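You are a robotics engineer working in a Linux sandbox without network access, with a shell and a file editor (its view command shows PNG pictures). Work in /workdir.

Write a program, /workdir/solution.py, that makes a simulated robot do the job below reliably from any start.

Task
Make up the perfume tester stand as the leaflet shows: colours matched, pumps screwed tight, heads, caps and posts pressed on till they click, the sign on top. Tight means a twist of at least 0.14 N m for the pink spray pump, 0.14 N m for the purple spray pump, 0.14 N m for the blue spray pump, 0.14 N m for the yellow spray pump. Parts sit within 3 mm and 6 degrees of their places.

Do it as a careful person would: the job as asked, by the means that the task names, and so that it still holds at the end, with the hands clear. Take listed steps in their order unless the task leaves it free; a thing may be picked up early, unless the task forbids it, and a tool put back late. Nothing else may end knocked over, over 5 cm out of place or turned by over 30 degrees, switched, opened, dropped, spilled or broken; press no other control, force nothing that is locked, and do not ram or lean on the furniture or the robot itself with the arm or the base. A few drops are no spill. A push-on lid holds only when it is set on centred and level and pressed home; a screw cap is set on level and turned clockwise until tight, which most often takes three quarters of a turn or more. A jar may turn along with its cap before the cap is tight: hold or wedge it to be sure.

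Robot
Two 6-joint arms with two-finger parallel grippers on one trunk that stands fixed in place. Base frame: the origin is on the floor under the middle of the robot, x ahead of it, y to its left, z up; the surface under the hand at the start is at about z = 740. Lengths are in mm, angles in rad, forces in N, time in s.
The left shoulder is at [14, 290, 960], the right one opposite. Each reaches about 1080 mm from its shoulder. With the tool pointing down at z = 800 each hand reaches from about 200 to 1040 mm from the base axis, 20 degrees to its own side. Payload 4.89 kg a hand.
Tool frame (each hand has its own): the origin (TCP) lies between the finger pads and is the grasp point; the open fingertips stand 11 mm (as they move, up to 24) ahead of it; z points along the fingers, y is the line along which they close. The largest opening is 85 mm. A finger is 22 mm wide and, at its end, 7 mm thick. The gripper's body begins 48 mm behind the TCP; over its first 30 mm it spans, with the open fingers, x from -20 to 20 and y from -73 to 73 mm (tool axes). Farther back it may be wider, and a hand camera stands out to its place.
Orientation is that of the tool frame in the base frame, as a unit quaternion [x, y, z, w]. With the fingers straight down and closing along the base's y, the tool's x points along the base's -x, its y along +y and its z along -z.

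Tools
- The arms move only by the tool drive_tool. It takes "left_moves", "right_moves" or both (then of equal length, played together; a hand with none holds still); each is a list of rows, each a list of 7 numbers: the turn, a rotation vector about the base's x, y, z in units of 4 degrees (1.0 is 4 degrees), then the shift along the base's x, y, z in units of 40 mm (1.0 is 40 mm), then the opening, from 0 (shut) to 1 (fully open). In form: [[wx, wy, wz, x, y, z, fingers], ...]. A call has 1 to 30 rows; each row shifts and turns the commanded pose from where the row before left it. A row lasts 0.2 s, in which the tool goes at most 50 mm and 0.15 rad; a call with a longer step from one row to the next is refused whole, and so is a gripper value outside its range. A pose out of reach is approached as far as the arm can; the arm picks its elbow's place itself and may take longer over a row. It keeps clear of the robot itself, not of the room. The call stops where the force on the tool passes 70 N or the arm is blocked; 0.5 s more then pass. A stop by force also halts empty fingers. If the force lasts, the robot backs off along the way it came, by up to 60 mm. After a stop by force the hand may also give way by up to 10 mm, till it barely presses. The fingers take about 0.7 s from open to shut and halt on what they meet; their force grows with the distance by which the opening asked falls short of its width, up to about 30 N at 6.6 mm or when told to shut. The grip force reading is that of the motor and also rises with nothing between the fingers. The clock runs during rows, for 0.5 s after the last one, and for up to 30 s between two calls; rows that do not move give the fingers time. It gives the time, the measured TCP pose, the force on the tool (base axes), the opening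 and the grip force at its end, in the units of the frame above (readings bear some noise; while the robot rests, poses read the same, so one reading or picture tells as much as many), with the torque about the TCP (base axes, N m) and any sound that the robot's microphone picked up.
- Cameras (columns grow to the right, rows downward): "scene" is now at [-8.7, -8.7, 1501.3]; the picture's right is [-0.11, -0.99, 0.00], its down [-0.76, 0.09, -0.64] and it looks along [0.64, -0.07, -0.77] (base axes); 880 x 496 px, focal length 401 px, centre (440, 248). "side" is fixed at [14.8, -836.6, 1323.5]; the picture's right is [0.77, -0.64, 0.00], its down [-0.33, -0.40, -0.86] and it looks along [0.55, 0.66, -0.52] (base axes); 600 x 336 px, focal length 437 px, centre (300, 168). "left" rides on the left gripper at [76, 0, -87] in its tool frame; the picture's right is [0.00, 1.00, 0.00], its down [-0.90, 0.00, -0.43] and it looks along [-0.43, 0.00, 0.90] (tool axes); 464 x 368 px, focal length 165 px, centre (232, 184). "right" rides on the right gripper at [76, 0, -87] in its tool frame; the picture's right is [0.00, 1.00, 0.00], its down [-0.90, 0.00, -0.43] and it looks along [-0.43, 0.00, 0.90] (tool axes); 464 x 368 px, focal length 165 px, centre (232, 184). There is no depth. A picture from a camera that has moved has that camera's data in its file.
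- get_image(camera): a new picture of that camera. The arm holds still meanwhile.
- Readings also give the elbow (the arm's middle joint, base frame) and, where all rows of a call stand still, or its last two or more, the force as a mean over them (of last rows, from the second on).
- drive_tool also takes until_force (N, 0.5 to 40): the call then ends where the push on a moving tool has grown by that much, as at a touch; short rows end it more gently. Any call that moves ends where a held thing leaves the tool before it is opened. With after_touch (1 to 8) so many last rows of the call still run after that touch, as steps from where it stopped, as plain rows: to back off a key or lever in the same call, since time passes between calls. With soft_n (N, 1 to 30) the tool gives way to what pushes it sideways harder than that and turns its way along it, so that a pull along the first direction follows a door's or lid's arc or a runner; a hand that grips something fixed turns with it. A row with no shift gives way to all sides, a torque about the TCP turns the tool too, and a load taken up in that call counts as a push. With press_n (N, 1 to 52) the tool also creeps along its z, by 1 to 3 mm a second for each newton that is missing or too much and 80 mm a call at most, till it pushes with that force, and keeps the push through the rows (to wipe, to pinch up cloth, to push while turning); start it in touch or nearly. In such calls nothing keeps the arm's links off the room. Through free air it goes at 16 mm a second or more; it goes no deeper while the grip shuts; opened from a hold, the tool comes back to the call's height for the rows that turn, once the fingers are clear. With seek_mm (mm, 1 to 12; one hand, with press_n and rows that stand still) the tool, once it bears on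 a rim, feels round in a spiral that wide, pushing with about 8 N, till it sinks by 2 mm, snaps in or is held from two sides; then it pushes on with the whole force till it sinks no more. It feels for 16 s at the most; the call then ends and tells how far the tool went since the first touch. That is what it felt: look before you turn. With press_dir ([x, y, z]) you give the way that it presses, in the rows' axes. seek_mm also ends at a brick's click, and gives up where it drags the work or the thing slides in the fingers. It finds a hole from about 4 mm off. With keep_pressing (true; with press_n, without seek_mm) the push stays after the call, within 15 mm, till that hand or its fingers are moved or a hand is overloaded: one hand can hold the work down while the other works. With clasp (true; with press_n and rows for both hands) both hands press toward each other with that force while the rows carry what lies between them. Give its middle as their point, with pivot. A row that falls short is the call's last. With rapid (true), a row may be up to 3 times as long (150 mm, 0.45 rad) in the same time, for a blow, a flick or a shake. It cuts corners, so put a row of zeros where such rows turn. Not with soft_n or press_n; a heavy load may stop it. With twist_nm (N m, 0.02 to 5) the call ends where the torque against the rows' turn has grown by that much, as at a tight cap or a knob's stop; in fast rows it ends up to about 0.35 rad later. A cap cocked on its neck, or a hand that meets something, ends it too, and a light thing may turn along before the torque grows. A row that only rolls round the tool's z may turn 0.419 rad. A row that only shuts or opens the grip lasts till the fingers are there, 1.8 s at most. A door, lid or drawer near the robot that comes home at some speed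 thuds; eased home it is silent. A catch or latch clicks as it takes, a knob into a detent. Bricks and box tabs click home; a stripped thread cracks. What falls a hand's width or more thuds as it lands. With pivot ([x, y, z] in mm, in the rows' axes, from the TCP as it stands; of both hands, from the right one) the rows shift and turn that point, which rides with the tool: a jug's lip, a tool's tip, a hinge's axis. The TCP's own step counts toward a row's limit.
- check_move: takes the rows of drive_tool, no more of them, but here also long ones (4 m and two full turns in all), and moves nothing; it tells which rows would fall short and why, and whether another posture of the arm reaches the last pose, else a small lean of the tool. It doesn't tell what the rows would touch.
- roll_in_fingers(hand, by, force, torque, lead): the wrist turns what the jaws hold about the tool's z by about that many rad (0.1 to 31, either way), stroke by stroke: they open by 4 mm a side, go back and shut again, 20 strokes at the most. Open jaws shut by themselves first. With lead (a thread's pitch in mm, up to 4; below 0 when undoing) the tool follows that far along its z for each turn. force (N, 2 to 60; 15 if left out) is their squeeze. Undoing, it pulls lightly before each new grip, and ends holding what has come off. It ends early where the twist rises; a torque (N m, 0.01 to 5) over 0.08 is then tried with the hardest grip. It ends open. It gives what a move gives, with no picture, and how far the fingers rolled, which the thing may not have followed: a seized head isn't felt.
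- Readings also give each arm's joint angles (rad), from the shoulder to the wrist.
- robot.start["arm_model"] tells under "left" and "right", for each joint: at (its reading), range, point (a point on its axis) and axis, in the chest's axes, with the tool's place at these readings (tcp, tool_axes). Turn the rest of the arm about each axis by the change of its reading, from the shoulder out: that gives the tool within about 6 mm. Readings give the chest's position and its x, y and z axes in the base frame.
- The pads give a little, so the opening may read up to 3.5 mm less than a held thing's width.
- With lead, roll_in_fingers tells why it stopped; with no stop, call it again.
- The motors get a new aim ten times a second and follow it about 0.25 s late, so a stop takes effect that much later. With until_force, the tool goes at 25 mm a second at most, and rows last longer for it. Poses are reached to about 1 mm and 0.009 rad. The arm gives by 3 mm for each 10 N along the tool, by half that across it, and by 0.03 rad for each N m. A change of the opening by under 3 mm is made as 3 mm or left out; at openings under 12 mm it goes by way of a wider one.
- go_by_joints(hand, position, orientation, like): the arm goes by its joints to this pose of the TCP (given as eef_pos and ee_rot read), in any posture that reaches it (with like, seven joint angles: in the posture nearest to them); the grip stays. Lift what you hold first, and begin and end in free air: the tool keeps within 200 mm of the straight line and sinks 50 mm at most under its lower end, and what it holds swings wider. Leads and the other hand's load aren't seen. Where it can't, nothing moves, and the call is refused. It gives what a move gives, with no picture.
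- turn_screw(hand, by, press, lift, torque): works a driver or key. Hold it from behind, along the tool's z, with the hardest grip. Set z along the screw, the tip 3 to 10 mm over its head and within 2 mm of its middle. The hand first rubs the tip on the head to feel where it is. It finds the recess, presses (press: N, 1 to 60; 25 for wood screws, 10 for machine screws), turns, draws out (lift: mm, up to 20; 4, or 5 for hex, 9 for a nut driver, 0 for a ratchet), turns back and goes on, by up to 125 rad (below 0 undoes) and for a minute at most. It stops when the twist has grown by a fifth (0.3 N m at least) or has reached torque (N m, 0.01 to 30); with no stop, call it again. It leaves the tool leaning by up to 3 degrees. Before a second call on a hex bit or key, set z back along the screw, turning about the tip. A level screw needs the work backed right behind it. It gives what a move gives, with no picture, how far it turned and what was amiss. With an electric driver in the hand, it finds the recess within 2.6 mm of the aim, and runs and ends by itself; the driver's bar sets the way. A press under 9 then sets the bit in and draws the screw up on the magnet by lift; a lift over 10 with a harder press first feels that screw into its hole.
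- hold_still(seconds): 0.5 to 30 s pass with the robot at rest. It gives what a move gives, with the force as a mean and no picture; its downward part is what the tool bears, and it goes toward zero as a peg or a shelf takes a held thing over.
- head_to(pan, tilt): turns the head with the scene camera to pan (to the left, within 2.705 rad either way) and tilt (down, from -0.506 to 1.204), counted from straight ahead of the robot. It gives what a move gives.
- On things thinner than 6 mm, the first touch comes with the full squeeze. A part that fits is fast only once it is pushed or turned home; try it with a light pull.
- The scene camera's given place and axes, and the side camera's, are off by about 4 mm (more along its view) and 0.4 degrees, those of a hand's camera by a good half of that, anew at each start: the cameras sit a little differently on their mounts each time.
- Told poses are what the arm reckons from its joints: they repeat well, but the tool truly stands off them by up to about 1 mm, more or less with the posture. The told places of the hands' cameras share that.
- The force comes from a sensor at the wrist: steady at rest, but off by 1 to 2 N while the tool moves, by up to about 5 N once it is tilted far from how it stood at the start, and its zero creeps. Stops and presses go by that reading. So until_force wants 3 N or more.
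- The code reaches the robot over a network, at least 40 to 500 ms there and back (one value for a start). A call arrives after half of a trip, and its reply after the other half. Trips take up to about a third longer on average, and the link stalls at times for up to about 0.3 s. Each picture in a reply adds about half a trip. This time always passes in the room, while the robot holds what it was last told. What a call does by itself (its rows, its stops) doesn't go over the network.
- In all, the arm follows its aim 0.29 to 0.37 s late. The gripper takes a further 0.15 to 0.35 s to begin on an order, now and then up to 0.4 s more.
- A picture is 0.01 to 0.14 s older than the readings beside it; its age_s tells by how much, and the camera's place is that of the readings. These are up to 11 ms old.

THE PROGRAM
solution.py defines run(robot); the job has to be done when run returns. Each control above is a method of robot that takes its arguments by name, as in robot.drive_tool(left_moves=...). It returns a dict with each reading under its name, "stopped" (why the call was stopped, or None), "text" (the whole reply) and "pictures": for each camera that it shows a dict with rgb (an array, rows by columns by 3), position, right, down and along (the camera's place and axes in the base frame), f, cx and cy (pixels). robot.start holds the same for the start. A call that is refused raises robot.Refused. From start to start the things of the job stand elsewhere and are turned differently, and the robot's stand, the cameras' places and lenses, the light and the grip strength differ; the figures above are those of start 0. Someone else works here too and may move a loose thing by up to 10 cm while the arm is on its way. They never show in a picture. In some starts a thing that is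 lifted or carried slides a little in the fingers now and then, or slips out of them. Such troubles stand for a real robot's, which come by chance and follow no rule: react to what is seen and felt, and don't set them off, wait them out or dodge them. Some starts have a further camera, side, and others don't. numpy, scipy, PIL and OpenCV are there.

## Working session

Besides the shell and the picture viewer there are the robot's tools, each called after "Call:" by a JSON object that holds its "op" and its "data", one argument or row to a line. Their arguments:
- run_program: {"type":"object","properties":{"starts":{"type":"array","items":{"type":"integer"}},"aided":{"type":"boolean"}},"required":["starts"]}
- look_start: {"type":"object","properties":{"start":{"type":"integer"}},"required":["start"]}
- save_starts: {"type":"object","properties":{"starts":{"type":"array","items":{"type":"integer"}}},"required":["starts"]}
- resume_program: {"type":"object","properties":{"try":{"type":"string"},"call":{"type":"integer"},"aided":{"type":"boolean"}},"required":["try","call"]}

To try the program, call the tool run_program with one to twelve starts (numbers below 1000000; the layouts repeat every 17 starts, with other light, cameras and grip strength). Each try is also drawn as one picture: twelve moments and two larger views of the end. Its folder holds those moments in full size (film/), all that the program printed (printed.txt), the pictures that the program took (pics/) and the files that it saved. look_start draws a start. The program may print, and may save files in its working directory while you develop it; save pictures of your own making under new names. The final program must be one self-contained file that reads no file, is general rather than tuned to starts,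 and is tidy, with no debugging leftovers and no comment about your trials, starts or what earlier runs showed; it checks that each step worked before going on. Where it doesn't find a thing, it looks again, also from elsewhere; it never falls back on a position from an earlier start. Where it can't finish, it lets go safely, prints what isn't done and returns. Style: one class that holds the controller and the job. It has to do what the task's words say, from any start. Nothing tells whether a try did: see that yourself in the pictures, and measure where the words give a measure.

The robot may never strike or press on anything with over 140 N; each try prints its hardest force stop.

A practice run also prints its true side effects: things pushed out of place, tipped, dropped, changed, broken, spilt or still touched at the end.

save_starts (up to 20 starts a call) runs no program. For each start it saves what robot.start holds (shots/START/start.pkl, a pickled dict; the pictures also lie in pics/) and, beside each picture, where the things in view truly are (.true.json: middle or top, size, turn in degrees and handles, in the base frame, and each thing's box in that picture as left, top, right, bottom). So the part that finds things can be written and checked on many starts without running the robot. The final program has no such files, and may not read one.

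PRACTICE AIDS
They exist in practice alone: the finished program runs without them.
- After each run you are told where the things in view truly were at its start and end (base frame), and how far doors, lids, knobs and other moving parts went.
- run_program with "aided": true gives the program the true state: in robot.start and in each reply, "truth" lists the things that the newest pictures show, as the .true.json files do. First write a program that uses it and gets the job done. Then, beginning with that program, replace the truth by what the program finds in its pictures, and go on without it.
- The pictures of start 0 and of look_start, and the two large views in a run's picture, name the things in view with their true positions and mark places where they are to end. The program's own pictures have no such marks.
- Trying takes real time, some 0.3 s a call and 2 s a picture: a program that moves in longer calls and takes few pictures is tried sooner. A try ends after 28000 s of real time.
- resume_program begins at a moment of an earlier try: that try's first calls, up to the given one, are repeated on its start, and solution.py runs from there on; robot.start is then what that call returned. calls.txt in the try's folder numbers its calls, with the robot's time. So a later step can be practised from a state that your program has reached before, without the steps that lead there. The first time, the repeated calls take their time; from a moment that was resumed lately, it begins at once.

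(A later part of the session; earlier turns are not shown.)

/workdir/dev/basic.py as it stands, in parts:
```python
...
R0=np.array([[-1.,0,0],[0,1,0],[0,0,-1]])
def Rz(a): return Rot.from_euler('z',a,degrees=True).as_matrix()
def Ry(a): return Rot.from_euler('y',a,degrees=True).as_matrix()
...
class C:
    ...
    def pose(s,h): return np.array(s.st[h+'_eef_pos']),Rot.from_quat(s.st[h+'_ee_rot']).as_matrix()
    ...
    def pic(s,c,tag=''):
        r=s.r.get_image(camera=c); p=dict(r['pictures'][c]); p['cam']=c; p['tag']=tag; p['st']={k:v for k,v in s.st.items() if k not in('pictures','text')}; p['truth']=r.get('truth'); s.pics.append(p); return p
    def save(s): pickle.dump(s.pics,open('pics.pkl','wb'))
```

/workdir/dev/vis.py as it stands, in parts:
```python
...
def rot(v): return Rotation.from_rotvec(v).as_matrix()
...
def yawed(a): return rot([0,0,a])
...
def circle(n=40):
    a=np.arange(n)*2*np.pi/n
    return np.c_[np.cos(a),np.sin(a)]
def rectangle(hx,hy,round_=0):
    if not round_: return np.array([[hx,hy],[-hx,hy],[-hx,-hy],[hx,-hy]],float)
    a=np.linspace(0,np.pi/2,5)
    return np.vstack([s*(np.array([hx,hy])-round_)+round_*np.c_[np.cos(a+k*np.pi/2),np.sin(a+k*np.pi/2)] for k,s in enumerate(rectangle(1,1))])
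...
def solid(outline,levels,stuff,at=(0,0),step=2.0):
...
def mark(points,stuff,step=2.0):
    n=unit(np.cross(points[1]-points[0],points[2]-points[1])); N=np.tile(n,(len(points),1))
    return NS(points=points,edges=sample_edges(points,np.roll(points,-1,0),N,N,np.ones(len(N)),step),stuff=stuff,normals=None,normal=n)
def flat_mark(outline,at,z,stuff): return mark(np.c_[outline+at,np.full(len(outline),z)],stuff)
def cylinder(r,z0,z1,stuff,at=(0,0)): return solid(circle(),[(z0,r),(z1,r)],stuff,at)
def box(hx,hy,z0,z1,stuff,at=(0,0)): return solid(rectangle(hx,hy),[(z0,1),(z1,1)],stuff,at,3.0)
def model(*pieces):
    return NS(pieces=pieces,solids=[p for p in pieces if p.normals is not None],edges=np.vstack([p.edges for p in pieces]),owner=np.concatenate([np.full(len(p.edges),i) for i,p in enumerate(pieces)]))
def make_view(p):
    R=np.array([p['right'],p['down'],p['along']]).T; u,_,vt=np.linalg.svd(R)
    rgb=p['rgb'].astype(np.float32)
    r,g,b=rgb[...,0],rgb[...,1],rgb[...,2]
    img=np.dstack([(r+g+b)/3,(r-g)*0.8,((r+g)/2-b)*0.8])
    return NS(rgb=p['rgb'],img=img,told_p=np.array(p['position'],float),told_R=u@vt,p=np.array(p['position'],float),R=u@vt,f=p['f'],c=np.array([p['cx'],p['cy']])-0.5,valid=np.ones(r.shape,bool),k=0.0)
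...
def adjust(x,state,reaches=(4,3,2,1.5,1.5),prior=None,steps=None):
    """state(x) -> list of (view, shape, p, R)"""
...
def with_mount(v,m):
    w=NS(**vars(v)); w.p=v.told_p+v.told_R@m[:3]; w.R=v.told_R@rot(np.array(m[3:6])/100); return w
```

Call:
{"op": "run_program", "data": {
  "starts": [0,3],
  "aided": true
}}

```text
start 0: the program ran to its end; ended at 166 s after 131 calls; force stops 0; side effects: none; picture: runs/004_start0/film.png
truly, at the start (base frame, mm): tester stand middle [540.0, -130.0, 755.0], turned 104.0 degrees; pink perfume bottle middle [534.0, 92.0, 782.0], turned -8.0 degrees; purple perfume bottle middle [797.0, 362.0, 782.0], turned -41.0 degrees; blue perfume bottle middle [543.0, 329.0, 782.0], turned -146.0 degrees; yellow perfume bottle middle [508.0, 169.0, 782.0], turned 57.0 degrees; scent sign middle [688.0, 145.0, 765.0], turned -179.0 degrees; pink spray pump middle [477.0, -445.0, 755.0], turned 67.0 degrees; pink spray head middle [463.0, -344.0, 748.0], turned 118.0 degrees; pink dust cap middle [786.0, -382.0, 756.0], turned -77.0 degrees; purple spray pump middle [616.0, -464.0, 755.0], turned 93.0 degrees; purple spray head middle [539.0, -323.0, 748.0], turned 175.0 degrees; purple dust cap middle [611.0, -341.0, 756.0], turned 123.0 degrees; blue spray pump middle [833.0, -88.0, 755.0], turned 109.0 degrees; blue dust cap middle [659.0, -605.0, 756.0], turned 32.0 degrees; yellow spray pump middle [726.0, -185.0, 755.0], turned 59.0 degrees; yellow spray head middle [530.0, -578.0, 748.0], turned -155.0 degrees
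truly, at the end (base frame, mm): tester stand middle [540.0, -130.0, 755.0], turned 104.0 degrees; pink perfume bottle middle [534.0, 92.0, 782.0], turned -8.0 degrees; purple perfume bottle middle [797.0, 362.0, 782.0], turned -41.0 degrees; blue perfume bottle middle [543.0, 329.0, 782.0], turned -146.0 degrees; yellow perfume bottle middle [508.0, 169.0, 782.0], turned 57.0 degrees; scent sign middle [688.0, 145.0, 765.0], turned -179.0 degrees; pink spray pump middle [477.0, -445.0, 755.0], turned 67.0 degrees; pink spray head middle [463.0, -344.0, 748.0], turned 118.0 degrees; pink dust cap middle [786.0, -382.0, 756.0], turned -77.0 degrees; purple spray pump middle [616.0, -464.0, 755.0], turned 93.0 degrees; purple spray head middle [539.0, -323.0, 748.0], turned 175.0 degrees; purple dust cap middle [611.0, -341.0, 756.0], turned 123.0 degrees; blue spray pump middle [833.0, -88.0, 755.0], turned 109.0 degrees; blue dust cap middle [659.0, -605.0, 756.0], turned 32.0 degrees; yellow spray pump middle [726.0, -185.0, 755.0], turned 59.0 degrees; yellow spray head middle [530.0, -578.0, 748.0], turned -155.0 degrees
 0.6]), (0.5, [0.0, 0.2, 0.6]), (0.25, [0.1, 0.0, -0.2]), (0.0, [0.1, 0.0, -0.2])]
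corr [[0.1, 0.2, -0.0], [0.1, 0.3, 0.2], [0.1, 0.3, 0.2], [-0.0, -0.5, 0.4], [0.1, 0.4, -1.0], [-0.0, -0.5, 0.4]]
  down [[-0.2, -0.1, -3.1], [-0.1, -0.1, -5.8], [0.1, 0.1, -8.5], [-0.3, 0.0, -12.0]]
corr [[0.2, -0.4, 0.2], [0.4, -0.6, -0.1], [0.6, 0.4, 0.2], [-0.7, -0.3, -0.0], [0.7, 0.8, -0.0], [-0.7, -0.3, 0.1]]
  down [[0.1, 0.2, -2.9], [0.1, 0.0, -6.0], [-0.1, 0.3, -8.6], [0.2, 0.2, -11.9]]
corr [[-0.2, -0.0, 0.2], [-0.3, -0.1, 0.3], [0.5, -0.4, 0.2], [-0.7, -0.0, 0.2], [0.6, -0.1, -0.9], [-0.7, -0.3, -0.0]]
  down [[0.1, 0.4, -2.7], [0.1, 0.4, -5.6], [0.1, 0.3, -8.5], [0.0, 0.5, -11.7]]
corr [[0.8, 0.1, -0.4], [0.6, -0.1, -0.2], [-0.5, 0.3, -0.0], [0.6, 0.2, -0.2], [-0.7, 0.3, 0.1], [0.3, 0.2, -0.1]]
  down [[0.0, -0.7, -2.7], [-0.3, -0.7, -5.4], [0.0, -0.7, -8.7], [0.0, -0.7, -11.6]]
corr [[-0.5, -0.2, -0.1], [-0.2, 0.4, 0.1], [-0.2, 0.3, 0.1], [-0.2, 0.3, 0.1], [-0.2, 0.3, 0.1], [0.4, -0.7, -0.6]]
  down [[0.2, 0.2, -2.7], [0.2, 0.1, -5.8], [0.3, 0.2, -8.8], [0.3, 0.2, -11.8]]
corr [[-0.7, 0.4, -0.9], [-0.5, -0.1, -0.5], [-0.3, 0.1, -0.4], [0.1, 0.0, -0.4], [0.4, -0.1, 0.5], [0.4, -0.1, 0.2]]
  down [[-0.1, -0.2, -2.9], [-0.2, -0.1, -5.8], [0.1, 0.1, -9.1], [-0.2, -0.1, -12.3]]
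corr [[-0.3, 0.1, -0.4], [-0.5, 0.4, -0.3], [-0.5, 0.3, -0.3], [0.4, -0.7, 0.8], [0.3, -0.6, 0.6], [-0.5, 0.6, -0.7]]
  down [[0.1, 0.1, -2.7], [0.2, 0.0, -5.8], [0.1, 0.0, -9.2], [0.3, 0.0, -11.8]]
corr [[-0.4, -0.2, 0.0], [-0.3, -0.1, -0.1], [0.8, -0.4, -0.1], [-0.3, -0.2, 0.0], [-0.3, -0.2, 0.0], [-0.3, -0.2, 0.0]]
  down [[0.6, 0.1, -3.0], [0.5, -0.1, -5.8], [0.5, 0.1, -8.8], [0.7, 0.2, -11.5]]
time_s: 165.4
left_eef_pos: [500.0, 519.8, 1000.5]
left_ee_rot: [0.001, 1.0, 0.0, 0.0]
left_ft_force: [-0.1, -1.0, 0.4]
left_wrist_torque: [0.15, -0.04, -0.01]
left_gripper_width: 85.1
left_finger_force: 0.1
left_joint angles: [-0.524, -0.082, 0.0, 2.021, 1.939, 1.573, -0.525]
left_elbow: [33.0, 397.0, 1384.0]
right_eef_pos: [555.3, -179.5, 906.2]
right_ee_rot: [-0.001, 1.0, 0.0, 0.0]
right_ft_force: [0.4, -0.1, 0.8]
right_wrist_torque: [0.02, 0.06, 0.0]
right_gripper_width: 85.1
right_finger_force: 0.1
right_joint angles: [0.206, 0.264, 0.0, 1.909, 2.173, 1.571, 0.204]
right_elbow: [167.1, -390.0, 1370.2]
right joints allow a turn about the tool's z of: [2.793, -3.142]
chest position: [0.3, -0.1, 959.9]
chest axes: [[1.0, 0.0, 0.0], [0.0, 1.0, 0.0], [0.0, 0.0, 1.0]]
head pan, tilt: [-0.112, 0.871]

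start 3: the program ran to its end; ended at 158 s after 131 calls; force stops 0; side effects: none; picture: runs/004_start3/film.png
truly, at the start (base frame, mm): tester stand middle [661.0, -83.0, 755.0], turned -90.0 degrees; pink perfume bottle middle [948.0, 255.0, 782.0], turned 93.0 degrees; purple perfume bottle middle [578.0, 305.0, 782.0], turned 80.0 degrees; blue perfume bottle middle [550.0, 126.0, 782.0], turned -92.0 degrees; yellow perfume bottle middle [795.0, 360.0, 782.0], turned 124.0 degrees; scent sign middle [847.0, -46.0, 765.0], turned -112.0 degrees; pink spray pump middle [788.0, -580.0, 755.0], turned -69.0 degrees; pink spray head middle [571.0, -491.0, 748.0], turned 90.0 degrees; pink dust cap middle [534.0, -11.0, 756.0], turned -152.0 degrees; purple spray pump middle [699.0, -463.0, 755.0], turned -152.0 degrees; purple spray head middle [594.0, -607.0, 748.0], turned -178.0 degrees; purple dust cap middle [855.0, -428.0, 756.0], turned -174.0 degrees; blue spray pump middle [530.0, -195.0, 755.0], turned -133.0 degrees; blue spray head middle [831.0, -360.0, 748.0], turned 42.0 degrees; blue dust cap middle [697.0, -377.0, 756.0], turned -54.0 degrees; yellow spray pump middle [625.0, -284.0, 755.0], turned -54.0 degrees
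truly, at the end (base frame, mm): tester stand middle [661.0, -83.0, 755.0], turned -90.0 degrees; pink perfume bottle middle [948.0, 255.0, 782.0], turned 93.0 degrees; purple perfume bottle middle [578.0, 305.0, 782.0], turned 80.0 degrees; blue perfume bottle middle [550.0, 126.0, 782.0], turned -92.0 degrees; yellow perfume bottle middle [795.0, 360.0, 782.0], turned 124.0 degrees; scent sign middle [847.0, -46.0, 765.0], turned -112.0 degrees; pink spray pump middle [788.0, -580.0, 755.0], turned -69.0 degrees; pink spray head middle [571.0, -491.0, 748.0], turned 90.0 degrees; pink dust cap middle [534.0, -11.0, 756.0], turned -152.0 degrees; purple spray pump middle [699.0, -463.0, 755.0], turned -152.0 degrees; purple spray head middle [594.0, -607.0, 748.0], turned -178.0 degrees; purple dust cap middle [855.0, -428.0, 756.0], turned -174.0 degrees; blue spray pump middle [530.0, -195.0, 755.0], turned -133.0 degrees; blue spray head middle [831.0, -360.0, 748.0], turned 42.0 degrees; blue dust cap middle [697.0, -377.0, 756.0], turned -54.0 degrees; yellow spray pump middle [625.0, -284.0, 755.0], turned -54.0 degrees
.5, [0.1, 0.0, 0.9]), (0.25, [0.0, 0.2, 0.1]), (0.0, [0.0, 0.2, 0.2])]
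corr [[-0.3, -0.4, -0.1], [-0.3, -0.5, 0.1], [0.9, 0.2, 0.1], [-0.3, -0.6, 0.3], [-0.2, 0.5, 0.1], [0.2, 0.8, -1.1]]
  down [[-0.2, -0.4, -1.8], [-0.1, -0.4, -5.1], [0.1, -0.3, -8.2], [-0.4, -0.2, -11.0]]
corr [[-0.3, -0.9, 0.1], [0.0, -1.0, -0.0], [0.3, 0.1, 0.2], [0.3, 0.0, 0.2], [-0.8, 0.2, -1.1], [0.6, 0.1, 0.4]]
  down [[-0.4, -0.1, -3.1], [-0.4, -0.4, -6.1], [-0.3, -0.2, -9.1], [-0.5, -0.1, -12.1]]
corr [[0.5, -0.1, 0.3], [0.4, 0.1, 0.2], [0.4, 0.1, 0.2], [-0.5, 0.2, -0.0], [0.5, -0.0, 0.3], [-0.8, -0.7, -1.0]]
  down [[0.4, 0.1, -2.2], [0.2, -0.1, -5.1], [0.5, 0.2, -8.3], [0.2, 0.1, -11.3]]
corr [[0.2, 0.5, 0.2], [0.1, 0.3, 0.3], [0.1, 0.3, 0.3], [0.1, -0.5, -0.9], [0.3, 0.5, 0.1], [0.3, 0.5, 0.1]]
  down [[-0.4, -0.9, -2.8], [-0.5, -0.9, -5.7], [-0.3, -1.1, -8.6], [-0.4, -0.8, -11.6]]
corr [[-0.5, -0.2, -0.3], [-0.5, 0.2, -0.3], [-0.4, 0.2, -0.3], [0.7, -0.1, -0.2], [-0.3, -0.0, 0.7], [-0.6, 0.1, 0.0]]
  down [[0.4, -0.3, -3.1], [0.1, -0.2, -6.0], [0.3, -0.2, -9.0], [-0.1, -0.2, -12.0]]
corr [[0.2, -0.3, -0.5], [0.3, -0.2, -0.3], [0.3, -0.2, -0.3], [0.3, -0.2, -0.3], [0.3, -0.2, -0.3], [-0.8, 0.2, 0.9]]
  down [[0.2, 0.0, -3.1], [0.2, -0.3, -6.5], [0.2, -0.1, -9.7], [0.1, 0.0, -12.5]]
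corr [[0.7, -0.5, 0.1], [0.5, -0.2, 0.3], [0.5, -0.3, 0.3], [-0.3, 0.8, 0.3], [-0.4, -0.0, -0.9], [0.4, -0.2, 0.1]]
  down [[0.0, -0.1, -3.0], [0.1, 0.0, -6.3], [0.0, 0.0, -9.0], [0.1, 0.0, -12.4]]
corr [[-0.1, 0.5, 0.2], [-0.1, 0.5, -0.1], [-0.4, -0.3, 0.0], [-0.2, 0.4, -0.1], [-0.3, 0.1, -0.1], [0.7, -0.6, -0.1]]
  down [[0.1, -0.1, -3.0], [0.0, 0.0, -5.7], [-0.1, -0.3, -8.7], [-0.1, -0.1, -11.4]]
time_s: 157.8
left_eef_pos: [499.8, 519.4, 999.7]
left_ee_rot: [0.0, 1.0, 0.0, 0.0]
left_ft_force: [-1.0, 0.8, -0.3]
left_wrist_torque: [-0.1, -0.13, 0.01]
left_gripper_width: 85.1
left_finger_force: 0.0
left_joint angles: [-0.524, -0.082, 0.0, 2.023, 1.939, 1.571, -0.524]
left_elbow: [32.9, 395.9, 1383.9]
right_eef_pos: [555.5, -180.2, 906.2]
right_ee_rot: [-0.001, 1.0, -0.001, 0.001]
right_ft_force: [-0.5, 0.0, 0.5]
right_wrist_torque: [-0.01, -0.09, 0.02]
right_gripper_width: 85.1
right_finger_force: 0.1
right_joint angles: [0.206, 0.264, 0.0, 1.909, 2.175, 1.573, 0.204]
right_elbow: [167.1, -391.0, 1370.2]
right joints allow a turn about the tool's z of: [2.793, -3.142]
chest position: [-0.1, 0.1, 960.1]
chest axes: [[1.0, 0.0, 0.0], [0.0, 1.0, 0.0], [0.0, 0.0, 1.0]]
head pan, tilt: [-0.195, 0.838]
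```

```bash
cd /workdir; ls runs; for d in runs/004* runs/005*; do stat -c '%y %n' $d/solution.py $d/printed.txt; head -21 $d/printed.txt; done
```

```text
002_start0
003_start0
004_start0
004_start3
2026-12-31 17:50:43.490596897 +0000 runs/004_start0/solution.py
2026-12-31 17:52:52.650393524 +0000 runs/004_start0/printed.txt
go  left [ 500.  520. 1000.] 11 err [0.  0.2 0.6] [-0.11  0.   -0.11] F [-0.2, -1.2, 0.2] w 85.1 0.1 None 2.25 3.0
go  right [ 600. -200.  900.] 8 err [-0.5 -0.4  0.1] [0.   0.   0.11] F [-0.2, -0.6, 0.3] w 85.1 0.1 None 2.07 6.0
axis 0 [(0.25, [0.0, 0.0, -0.1]), (0.5, [0.9, 0.0, -0.3]), (0.75, [0.8, 0.1, -0.2]), (1.0, [0.8, 0.1, -0.2]), (1.25, [0.8, 0.1, -0.2]), (1.5, [1.9, -0.1, -0.2]), (1.75, [1.9, -0.1, -0.1]), (2.0, [1.9, -0.1, -0.1]), (1.75, [1.9, -0.1, -0.1]), (1.5, [1.9, -0.1, -0.1]), (1.25, [1.9, -0.1, -0.1]), (1.0, [0.8, 0.2, -0.2]), (0.75, [0.8, 0.1, -0.2]), (0.5, [0.8, 0.1, -0.2]), (0.25, [0.8, 0.1, -0.2]), (0.0, [0.8, 0.1, -0.2])]
axis 1 [(0.25, [0.8, 0.1, -0.2]), (0.5, [0.8, 0.1, -0.2]), (0.75, [0.8, 0.1, -0.2]), (1.0, [0.9, 1.4, -0.4]), (1.25, [0.9, 1.3, -0.3]), (1.5, [0.9, 1.3, -0.3]), (1.75, [0.9, 1.3, -0.3]), (2.0, [0.2, 2.2, -0.3]), (1.75, [0.3, 2.0, -0.4]), (1.5, [0.3, 2.0, -0.4]), (1.25, [0.1, 0.9, -0.2]), (1.0, [0.1, 0.9, -0.2]), (0.75, [0.1, 0.9, -0.2]), (0.5, [0.1, 0.9, -0.2]), (0.25, [0.1, 0.9, -0.2]), (0.0, [0.3, -0.1, -0.2])]
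axis 2 [(0.25, [0.3, -0.1, -0.2]), (0.5, [0.3, -0.1, -0.2]), (0.75, [0.2, 0.0, 0.9]), (1.0, [0.2, 0.0, 0.8]), (1.25, [0.2, 0.0, 0.8]), (1.5, [0.2, 0.0, 0.8]), (1.75, [0.2, 0.0, 0.8]), (2.0, [0.1, 0.1, 1.8]), (1.75, [0.1, 0.1, 1.7]), (1.5, [-0.1, 0.2, 0.6]), (1.25, [0.0, 0.2, 0.6]), (1.0, [0.0, 0.2, 0.6]), (0.75, [0.0, 0.1, 0.6]), (0.5, [0.0, 0.2, 0.6]), (0.25, [0.1, 0.0, -0.2]), (0.0, [0.1, 0.0, -0.2])]
corr [[0.1, 0.2, -0.0], [0.1, 0.3, 0.2], [0.1, 0.3, 0.2], [-0.0, -0.5, 0.4], [0.1, 0.4, -1.0], [-0.0, -0.5, 0.4]]
  down [[-0.2, -0.1, -3.1], [-0.1, -0.1, -5.8], [0.1, 0.1, -8.5], [-0.3, 0.0, -12.0]]
corr [[0.2, -0.4, 0.2], [0.4, -0.6, -0.1], [0.6, 0.4, 0.2], [-0.7, -0.3, -0.0], [0.7, 0.8, -0.0], [-0.7, -0.3, 0.1]]
  down [[0.1, 0.2, -2.9], [0.1, 0.0, -6.0], [-0.1, 0.3, -8.6], [0.2, 0.2, -11.9]]
corr [[-0.2, -0.0, 0.2], [-0.3, -0.1, 0.3], [0.5, -0.4, 0.2], [-0.7, -0.0, 0.2], [0.6, -0.1, -0.9], [-0.7, -0.3, -0.0]]
  down [[0.1, 0.4, -2.7], [0.1, 0.4, -5.6], [0.1, 0.3, -8.5], [0.0, 0.5, -11.7]]
corr [[0.8, 0.1, -0.4], [0.6, -0.1, -0.2], [-0.5, 0.3, -0.0], [0.6, 0.2, -0.2], [-0.7, 0.3, 0.1], [0.3, 0.2, -0.1]]
  down [[0.0, -0.7, -2.7], [-0.3, -0.7, -5.4], [0.0, -0.7, -8.7], [0.0, -0.7, -11.6]]
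corr [[-0.5, -0.2, -0.1], [-0.2, 0.4, 0.1], [-0.2, 0.3, 0.1], [-0.2, 0.3, 0.1], [-0.2, 0.3, 0.1], [0.4, -0.7, -0.6]]
  down [[0.2, 0.2, -2.7], [0.2, 0.1, -5.8], [0.3, 0.2, -8.8], [0.3, 0.2, -11.8]]
corr [[-0.7, 0.4, -0.9], [-0.5, -0.1, -0.5], [-0.3, 0.1, -0.4], [0.1, 0.0, -0.4], [0.4, -0.1, 0.5], [0.4, -0.1, 0.2]]
  down [[-0.1, -0.2, -2.9], [-0.2, -0.1, -5.8], [0.1, 0.1, -9.1], [-0.2, -0.1, -12.3]]
corr [[-0.3, 0.1, -0.4], [-0.5, 0.4, -0.3], [-0.5, 0.3, -0.3], [0.4, -0.7, 0.8], [0.3, -0.6, 0.6], [-0.5, 0.6, -0.7]]
  down [[0.1, 0.1, -2.7], [0.2, 0.0, -5.8], [0.1, 0.0, -9.2], [0.3, 0.0, -11.8]]
corr [[-0.4, -0.2, 0.0], [-0.3, -0.1, -0.1], [0.8, -0.4, -0.1], [-0.3, -0.2, 0.0], [-0.3, -0.2, 0.0], [-0.3, -0.2, 0.0]]
  down [[0.6, 0.1, -3.0], [0.5, -0.1, -5.8], [0.5, 0.1, -8.8], [0.7, 0.2, -11.5]]
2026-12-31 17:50:44.476112142 +0000 runs/004_start3/solution.py
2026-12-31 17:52:36.338392836 +0000 runs/004_start3/printed.txt
go  left [ 500.  520. 1000.] 8 err [-0.6 -0.3 -0.3] [-0.23 -0.11  0.  ] F [-0.6, 1.0, 0.4] w 85.1 0.0 None 1.71 2.4
go  right [ 600. -200.  900.] 7 err [-0.3  0.  -0.2] [-0.11 -0.11  0.11] F [0.0, 0.3, -0.1] w 85.1 0.1 None 1.76 5.1
axis 0 [(0.25, [0.0, 0.0, 0.1]), (0.5, [0.0, 0.0, 0.1]), (0.75, [1.1, -0.1, 0.1]), (1.0, [1.1, -0.1, 0.2]), (1.25, [1.1, -0.1, 0.1]), (1.5, [1.0, -0.1, 0.1]), (1.75, [1.0, -0.1, 0.1]), (2.0, [1.8, -0.3, 0.2]), (1.75, [1.8, -0.3, 0.2]), (1.5, [1.0, -0.2, 0.0]), (1.25, [1.0, -0.2, -0.1]), (1.0, [1.0, -0.2, -0.1]), (0.75, [1.0, -0.2, -0.1]), (0.5, [0.9, -0.2, -0.1]), (0.25, [0.1, 0.1, 0.1]), (0.0, [0.1, 0.1, 0.0])]
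axis 1 [(0.25, [0.1, 0.1, 0.0]), (0.5, [0.1, 0.1, 0.0]), (0.75, [0.1, 0.1, 0.0]), (1.0, [0.1, 0.1, 0.0]), (1.25, [0.4, 1.0, -0.1]), (1.5, [0.5, 1.0, 0.0]), (1.75, [0.5, 1.0, -0.1]), (2.0, [0.5, 1.0, -0.1]), (1.75, [0.4, 1.0, -0.1]), (1.5, [0.5, 1.0, -0.1]), (1.25, [0.5, 1.0, -0.1]), (1.0, [0.5, 1.0, -0.1]), (0.75, [0.1, 0.0, 0.1]), (0.5, [0.1, 0.0, 0.0]), (0.25, [0.1, 0.0, 0.0]), (0.0, [0.1, 0.0, 0.0])]
axis 2 [(0.25, [0.1, 0.0, 0.0]), (0.5, [0.1, 0.0, 0.0]), (0.75, [0.2, 0.0, 1.2]), (1.0, [0.2, 0.0, 1.1]), (1.25, [0.2, 0.0, 1.1]), (1.5, [0.2, 0.0, 1.1]), (1.75, [0.2, 0.0, 1.2]), (2.0, [0.1, 0.0, 2.0]), (1.75, [0.1, 0.0, 1.9]), (1.5, [0.1, 0.0, 0.9]), (1.25, [0.1, 0.0, 1.0]), (1.0, [0.1, 0.0, 0.9]), (0.75, [0.1, 0.0, 1.0]), (0.5, [0.1, 0.0, 0.9]), (0.25, [0.0, 0.2, 0.1]), (0.0, [0.0, 0.2, 0.2])]
corr [[-0.3, -0.4, -0.1], [-0.3, -0.5, 0.1], [0.9, 0.2, 0.1], [-0.3, -0.6, 0.3], [-0.2, 0.5, 0.1], [0.2, 0.8, -1.1]]
  down [[-0.2, -0.4, -1.8], [-0.1, -0.4, -5.1], [0.1, -0.3, -8.2], [-0.4, -0.2, -11.0]]
corr [[-0.3, -0.9, 0.1], [0.0, -1.0, -0.0], [0.3, 0.1, 0.2], [0.3, 0.0, 0.2], [-0.8, 0.2, -1.1], [0.6, 0.1, 0.4]]
  down [[-0.4, -0.1, -3.1], [-0.4, -0.4, -6.1], [-0.3, -0.2, -9.1], [-0.5, -0.1, -12.1]]
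corr [[0.5, -0.1, 0.3], [0.4, 0.1, 0.2], [0.4, 0.1, 0.2], [-0.5, 0.2, -0.0], [0.5, -0.0, 0.3], [-0.8, -0.7, -1.0]]
  down [[0.4, 0.1, -2.2], [0.2, -0.1, -5.1], [0.5, 0.2, -8.3], [0.2, 0.1, -11.3]]
corr [[0.2, 0.5, 0.2], [0.1, 0.3, 0.3], [0.1, 0.3, 0.3], [0.1, -0.5, -0.9], [0.3, 0.5, 0.1], [0.3, 0.5, 0.1]]
  down [[-0.4, -0.9, -2.8], [-0.5, -0.9, -5.7], [-0.3, -1.1, -8.6], [-0.4, -0.8, -11.6]]
corr [[-0.5, -0.2, -0.3], [-0.5, 0.2, -0.3], [-0.4, 0.2, -0.3], [0.7, -0.1, -0.2], [-0.3, -0.0, 0.7], [-0.6, 0.1, 0.0]]
  down [[0.4, -0.3, -3.1], [0.1, -0.2, -6.0], [0.3, -0.2, -9.0], [-0.1, -0.2, -12.0]]
corr [[0.2, -0.3, -0.5], [0.3, -0.2, -0.3], [0.3, -0.2, -0.3], [0.3, -0.2, -0.3], [0.3, -0.2, -0.3], [-0.8, 0.2, 0.9]]
  down [[0.2, 0.0, -3.1], [0.2, -0.3, -6.5], [0.2, -0.1, -9.7], [0.1, 0.0, -12.5]]
corr [[0.7, -0.5, 0.1], [0.5, -0.2, 0.3], [0.5, -0.3, 0.3], [-0.3, 0.8, 0.3], [-0.4, -0.0, -0.9], [0.4, -0.2, 0.1]]
  down [[0.0, -0.1, -3.0], [0.1, 0.0, -6.3], [0.0, 0.0, -9.0], [0.1, 0.0, -12.4]]
corr [[-0.1, 0.5, 0.2], [-0.1, 0.5, -0.1], [-0.4, -0.3, 0.0], [-0.2, 0.4, -0.1], [-0.3, 0.1, -0.1], [0.7, -0.6, -0.1]]
  down [[0.1, -0.1, -3.0], [0.0, 0.0, -5.7], [-0.1, -0.3, -8.7], [-0.1, -0.1, -11.4]]stat: cannot statx 'runs/005*/solution.py': No such file or directory
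stat: cannot statx 'runs/005*/printed.txt': No such file or directory
head: cannot open 'runs/005*/printed.txt' for reading: No such file or directory
```

```bash
cd /workdir; cat > dev/exp.py <<'E'
from basic import *
from vis import *
import re
def shapes():
    S={}
    S['stand']=model(box(145,66,0,30,'wood'),*[flat_mark(rectangle(18.75,18.75),((k-1.5)*70,-24),30,'dark') for k in range(4)],*[flat_mark(rectangle(22.2,6.7),((k-1.5)*70,-55.5),30.4,'tag') for k in range(4)],*[flat_mark(circle(24)*5.2,(k*120,48),30,'dark') for k in(-1,1)])
    lab=[mark(np.array([[18.1,-13.8,26],[18.1,13.8,26],[18.1,13.8,65.3],[18.1,-13.8,65.3]])@yawed(k*np.pi/2).T,'c') for k in range(4)]
    S['bottle']=model(solid(rectangle(18.1,18.1,4.2),[(0,.78),(1.2,.93),(4,1),(68,1),(70.8,.93),(72,.78)],'white'),cylinder(8.7,72,85,'white'),flat_mark(circle(24)*6.3,(0,0),85,'d'),*lab)
    S['pump']=model(cylinder(2.05,-55,0,'white'),cylinder(14.7,0,18.5,'c'),cylinder(8,18.5,25,'m'),cylinder(3,25,34.5,'white'))
    S['head']=model(solid(circle(),[(0,7.9),(15.3,7.9),(16,7.2)],'c'))
    S['cap']=model(solid(circle(),[(0,13.7),(31,13.7),(32,12.7)],'c'))
    S['post']=model(cylinder(6.1,30,140,'b'),cylinder(3.6,140,164,'b'))
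    S['sign']=model(box(135,9,0,50,'wood'),*[flat_mark(circle(20)*4.5,(k*120,0),50,'d') for k in(-1,1)])
    return S
S=shapes()
def tip(w): return min(24,11+np.sqrt(57.15**2-(w/2-4.9)**2)-43)
class E(C):
    mount={'right':np.array([-0.72,1.35,2.5,0,-.19,.35]),'left':np.array([1.38,-.77,5.6,-.11,-.5,-.08])}
    def view(s,h,tag=''):
        v=make_view(s.pic(h,tag)); w=s.st[h+'_gripper_width']; v.valid[200:]=False; d=int(w*.55); v.valid[200:290,232-d:232+d]=True
        return with_mount(v,s.mount[h])
    def fit(s,vs,name,p,R,free=(0,1,5),reaches=(5,4,3,2,1.5,1.5)):
        pr=[3 if k in free else 1e-3 for k in range(3)]+[8 if k in free else 1e-3 for k in range(3,6)]
        x,i=adjust(np.zeros(6),lambda x:[(v,S[name],p+x[:3],rot(x[3:]/100)@R) for v in vs],reaches,pr)
        print('fit',name,(p+x[:3]).round(2),x.round(2),round(i.rms,2),round(i.support,2))
        return p+x[:3],rot(x[3:]/100)@R
    def say(s):
        known=('time_s','left_','right_','chest','head pan','left joints','right joints')
        t=[l for l in s.st['text'].split('\n') if not l.startswith(known)]
        if t: print('   TEXT',t)
    def go(s,*a,**k):
        C.go(s,*a,**k); s.say()
    def call(s,name,h,**k):
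        s.st=getattr(s.r,name)(**k); s.cmd[h]=s.pose(h); print(name,k if 'moves' not in str(k) else {a:b for a,b in k.items() if 'moves' not in a},s.st[h+'_eef_pos'],'F',s.st[h+'_ft_force'],'T',s.st[h+'_wrist_torque'],'w',s.st[h+'_gripper_width'],s.st['stopped'],s.st['time_s']); s.say()
    def grip(s,h,w): s.go(h,g=w/85,tag='grip')
    def truth(s,h,*names):
        r=s.pic(h,'truth')
        for t in r['truth'] or []:
            if any(n in t['name'] for n in names): print('  truth',t)
    def up(s,h,z): s.go(h,np.r_[s.cmd[h][0][:2],z])
    def press(s,h,n,rows=5,**k): s.call('drive_tool',h,**{h+'_moves':[[0]*6+[s.g[h]]]*rows},press_n=n,**k)
E
cat > solution.py <<'E'
import sys; sys.path.insert(0,'/workdir/dev')
from exp import *
def run(robot):
    c=E(robot)
    try: job(c)
    finally: c.save(); print('\n'*3000)
def job(c):
    A=np.array; I=np.eye(3); Z=A([0,0,1.])
    c.go('right',[400,-540,1050],R0)
    h='left'
    c.go(h,[600,-100,900],Rz(14)@R0,still=1)
    sp,sR=c.fit([c.view(h)],'stand',A([539.5,-130,740]),Rz(104.5),(0,1,2,5))
    pocket=sp+sR@[35,-24,0]
    c.go(h,[560,0,960]); c.go(h,[600,329,900],Rz(34)@R0)
    c.go(h,[543,329,870],still=1)
    p,R=c.fit([c.view(h)],'bottle',A([543,329,740.]),Rz(34))
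    c.go(h,p+Z*(48+23.6),R@R0,g=.6); c.grip(h,0); c.up(h,930); c.view(h,'held')
    c.go(h,pocket+Z*190,sR@Rz(-90)@R0); c.go(h,pocket+Z*(71.6+40),still=1); c.view(h,'held')
    c.go(h,pocket+Z*71.6,n=10,until_force=6); c.grip(h,48); c.up(h,880); c.truth(h,'blue perf')
    bp,bR=c.fit([c.view(h)],'bottle',pocket+Z*8,sR,(0,1,2,5))
    c.go(h,[400,540,1050],R0)
    # pump
    h='right'
    c.go(h,[800,-200,950],R0,g=1)
    R=Rz(109)@Ry(90); p=A([833,-88,754.7])+R[:,2]*10
    c.go(h,p+[50,0,90],R0,still=1); v1=c.view(h)
    c.go(h,p+[0,0,60],R0,still=1); p,R=c.fit([v1,c.view(h)],'pump',p,R,(0,1,2,5))
    d=-R[:,2]; z=(d-Z)/2**.5; x=(d+Z)/2**.5; G=np.c_[x,np.cross(z,x),z]
    g=p-d*9.3-z*15
    c.go(h,g-z*40+Z*60,G,g=45/85); c.go(h,g-z*40); c.view(h,'pre'); c.go(h,g,n=4,until_force=6); c.grip(h,0); c.up(h,860)
    v=c.view(h,'held'); tp,tR=c.pose(h)
    p,R=c.fit([v],'pump',p+tp-g,R,(0,1,2,3,4,5)); hp,hR=tR.T@(p-tp),tR.T@R; print('in hand',hp.round(1),hR[:,2].round(3))
    f=-sR[:,1]; z=(f-Z)/2**.5; x=(-f-Z)/2**.5; G=np.c_[x,np.cross(z,x),z]
    a=G@hR[:,2]; G=rot(np.cross(a,Z))@G
    neck=bp+Z*85
    c.up(h,930); c.go(h,neck+Z*75-G@hp,G,still=1); v=c.view(h,'held')
    bp,bR=c.fit([v],'bottle',bp,bR,(0,1,5)); neck=bp+Z*85
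    c.go(h,neck+Z*20-G@hp,n=6,until_force=5); c.view(h,'held')
    c.go(h,neck-Z*14-G@hp,n=10,until_force=4); tp,tR=c.pose(h); print('collar bottom over neck top',(tp+tR@hp-neck).round(1)); c.view(h,'held')
    c.grip(h,42); c.go(h,tp-z*50); c.truth(h,'blue spray p')
    p,R=c.fit([c.view(h)],'pump',tp+tR@hp,I,(0,1,2,3,4))
    Y=sR@Rz(-90)@R0
    c.go(h,neck+Z*80,Y,still=1); p,R=c.fit([c.view(h)],'pump',p,I,(0,1,2))
    c.go(h,p+Z*27,n=4,g=42/85)
    for k in range(3):
        c.call('roll_in_fingers',h,hand=h,by=8,force=30,torque=.2,lead=3)
        c.truth(h,'blue spray p','stand')
    c.g[h]=.5; c.up(h,900); p,R=c.fit([c.view(h)],'pump',p-Z*3,I,(0,1,2))
    pump=p
    # head
    c.up(h,930); c.go(h,[539,-323,900],R0); c.go(h,[539,-323,800],still=1); p,R=c.fit([c.view(h)],'head',A([539,-323,740.]),I,(0,1))
    c.go(h,p+Z*28,g=30/85); c.grip(h,0); c.up(h,930); c.view(h,'held')
    c.go(h,pump+Z*(35+28+25),Y,still=1); pump,R=c.fit([c.view(h,'held')],'pump',pump,I,(0,1))
    c.go(h,pump+Z*(35+28+4)); c.go(h,pump+Z*(20+28),n=10,until_force=4); print('head bottom over collar bottom',c.pose(h)[0]-pump-Z*28)
    for n in (10,20,30,40): c.press(h,n); print('head bottom over collar bottom',c.pose(h)[0]-pump-Z*28)
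    c.grip(h,30); c.up(h,900); c.truth(h,'purple spray h','blue spray p')
    # cap
    c.up(h,950); c.go(h,[611,-341,900],R0); c.go(h,[611,-341,815],still=1); p,R=c.fit([c.view(h)],'cap',A([611,-341,740.]),I,(0,1))
    c.go(h,p+Z*34,g=42/85); c.grip(h,0); c.up(h,950); c.view(h,'held')
    c.go(h,pump+Z*(45+34+25),Y,still=1); c.view(h,'held')
    c.go(h,pump+Z*(45+34+4)); c.go(h,pump+Z*(12+34),n=10,until_force=4); print('cap bottom over collar bottom',c.pose(h)[0]-pump-Z*34)
    for n in (10,20,30,40): c.press(h,n); print('cap bottom over collar bottom',c.pose(h)[0]-pump-Z*34)
    c.grip(h,42); c.up(h,930); c.truth(h,'purple dust','blue spray p')
    c.go(h,[400,-540,1050],R0)
    # posts
    h='left'; tops=[]
    for y,k in ((260,-1),(200,1)):
        c.go(h,[710,y,1020],R0,g=.5); c.go(h,[710,y,950],still=1); p,R=c.fit([c.view(h)],'post',A([710,y,740.]),I,(0,1,3,4))
        g=p+R[:,2]*124; c.go(h,g,g=30/85); c.grip(h,0); c.go(h,g+Z*45,n=5,still=2); c.view(h,'held'); c.up(h,1060)
        hole=sp+sR@[k*120,48,30]
        c.go(h,np.r_[hole[:2],1060],Y); c.go(h,hole+Z*(124+20),still=1); v=c.view(h,'held')
        c.go(h,hole+Z*(124-32),n=12,until_force=4); print('post z0 over stand top',c.pose(h)[0]-hole-Z*124)
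        for n in (10,20,30,40): c.press(h,n); print('post z0 over stand top',c.pose(h)[0]-hole-Z*124)
        z0=c.pose(h)[0][2]-124+10
        c.grip(h,30); c.up(h,970); p,R=c.fit([c.view(h,'post')],'post',np.r_[hole[:2],z0],I,(0,1,2)); tops.append(p); c.up(h,1060)
    c.go(h,[660,145,900],R0,g=.5); c.go(h,[660,145,850],still=1); p,R=c.fit([c.view(h)],'sign',A([687.5,145,740]),Rz(1.5))
    g=p+R@[-25,0,52]; c.go(h,g,R@R0,g=34/85); c.grip(h,0); c.go(h,g+Z*30,still=2); c.view(h,'held'); c.up(h,1020)
    m=(tops[0]+tops[1])/2; G=sR@Rz(-180); g=m+G@[-25,0,52]
    c.go(h,np.r_[g[:2],1020],G@R0); c.go(h,g+Z*175,still=1); c.view(h,'held')
    c.go(h,g+Z*130,n=12,until_force=5); print('sign bottom over post z0',c.pose(h)[0]-g)
    c.press(h,10); print('sign bottom over post z0',c.pose(h)[0]-g)
    c.grip(h,40); c.up(h,1020); c.truth(h,'sign','stand'); c.go(h,[400,540,1050],R0); c.pic('scene'); c.pic('side')
E
```

```text
(no output)
```

Call:
{"op": "run_program", "data": {
  "starts": [0],
  "aided": true
}}

```text
start 0: the program ran to its end; ended at 344 s after 152 calls; force stops 0; side effects: none; picture: runs/005_start0/film.png
truly, at the start (base frame, mm): tester stand middle [540.0, -130.0, 755.0], turned 104.0 degrees; pink perfume bottle middle [534.0, 92.0, 782.0], turned -8.0 degrees; purple perfume bottle middle [797.0, 362.0, 782.0], turned -41.0 degrees; blue perfume bottle middle [543.0, 329.0, 782.0], turned -146.0 degrees; yellow perfume bottle middle [508.0, 169.0, 782.0], turned 57.0 degrees; scent sign middle [688.0, 145.0, 765.0], turned -179.0 degrees; pink spray pump middle [477.0, -445.0, 755.0], turned 67.0 degrees; pink spray head middle [463.0, -344.0, 748.0], turned 118.0 degrees; pink dust cap middle [786.0, -382.0, 756.0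], turned -77.0 degrees; purple spray pump middle [616.0, -464.0, 755.0], turned 93.0 degrees; purple spray head middle [539.0, -323.0, 748.0], turned 175.0 degrees; purple dust cap middle [611.0, -341.0, 756.0], turned 123.0 degrees; blue spray pump middle [833.0, -88.0, 755.0], turned 109.0 degrees; blue dust cap middle [659.0, -605.0, 756.0], turned 32.0 degrees; yellow spray pump middle [726.0, -185.0, 755.0], turned 59.0 degrees; yellow spray head middle [530.0, -578.0, 748.0], turned -155.0 degrees
truly, at the end (base frame, mm): tester stand middle [540.0, -130.0, 755.0], turned 105.0 degrees; pink perfume bottle middle [534.0, 92.0, 782.0], turned -8.0 degrees; purple perfume bottle middle [797.0, 362.0, 782.0], turned -41.0 degrees; blue perfume bottle middle [555.0, -90.0, 790.0], turned -165.0 degrees; yellow perfume bottle middle [508.0, 169.0, 782.0], turned 57.0 degrees; scent sign middle [493.0, -143.0, 911.0], turned 105.0 degrees; pink spray pump middle [477.0, -445.0, 755.0], turned 67.0 degrees; pink spray head middle [463.0, -344.0, 748.0], turned 118.0 degrees; pink dust cap middle [786.0, -382.0, 756.0], turned -77.0 degrees; purple spray pump middle [616.0, -464.0, 755.0], turned 93.0 degrees; purple dust cap middle [556.0, -90.0, 856.0], turned 138.0 degrees; blue spray pump middle [555.0, -90.0, 810.0], turned -44.0 degrees; blue dust cap middle [659.0, -605.0, 756.0], turned 32.0 degrees; yellow spray pump middle [726.0, -185.0, 755.0], turned 59.0 degrees; yellow spray head middle [530.0, -578.0, 748.0], turned -155.0 degrees; yellow dust cap middle [807.0, -192.0, 756.0], turned 98.0 degrees
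```

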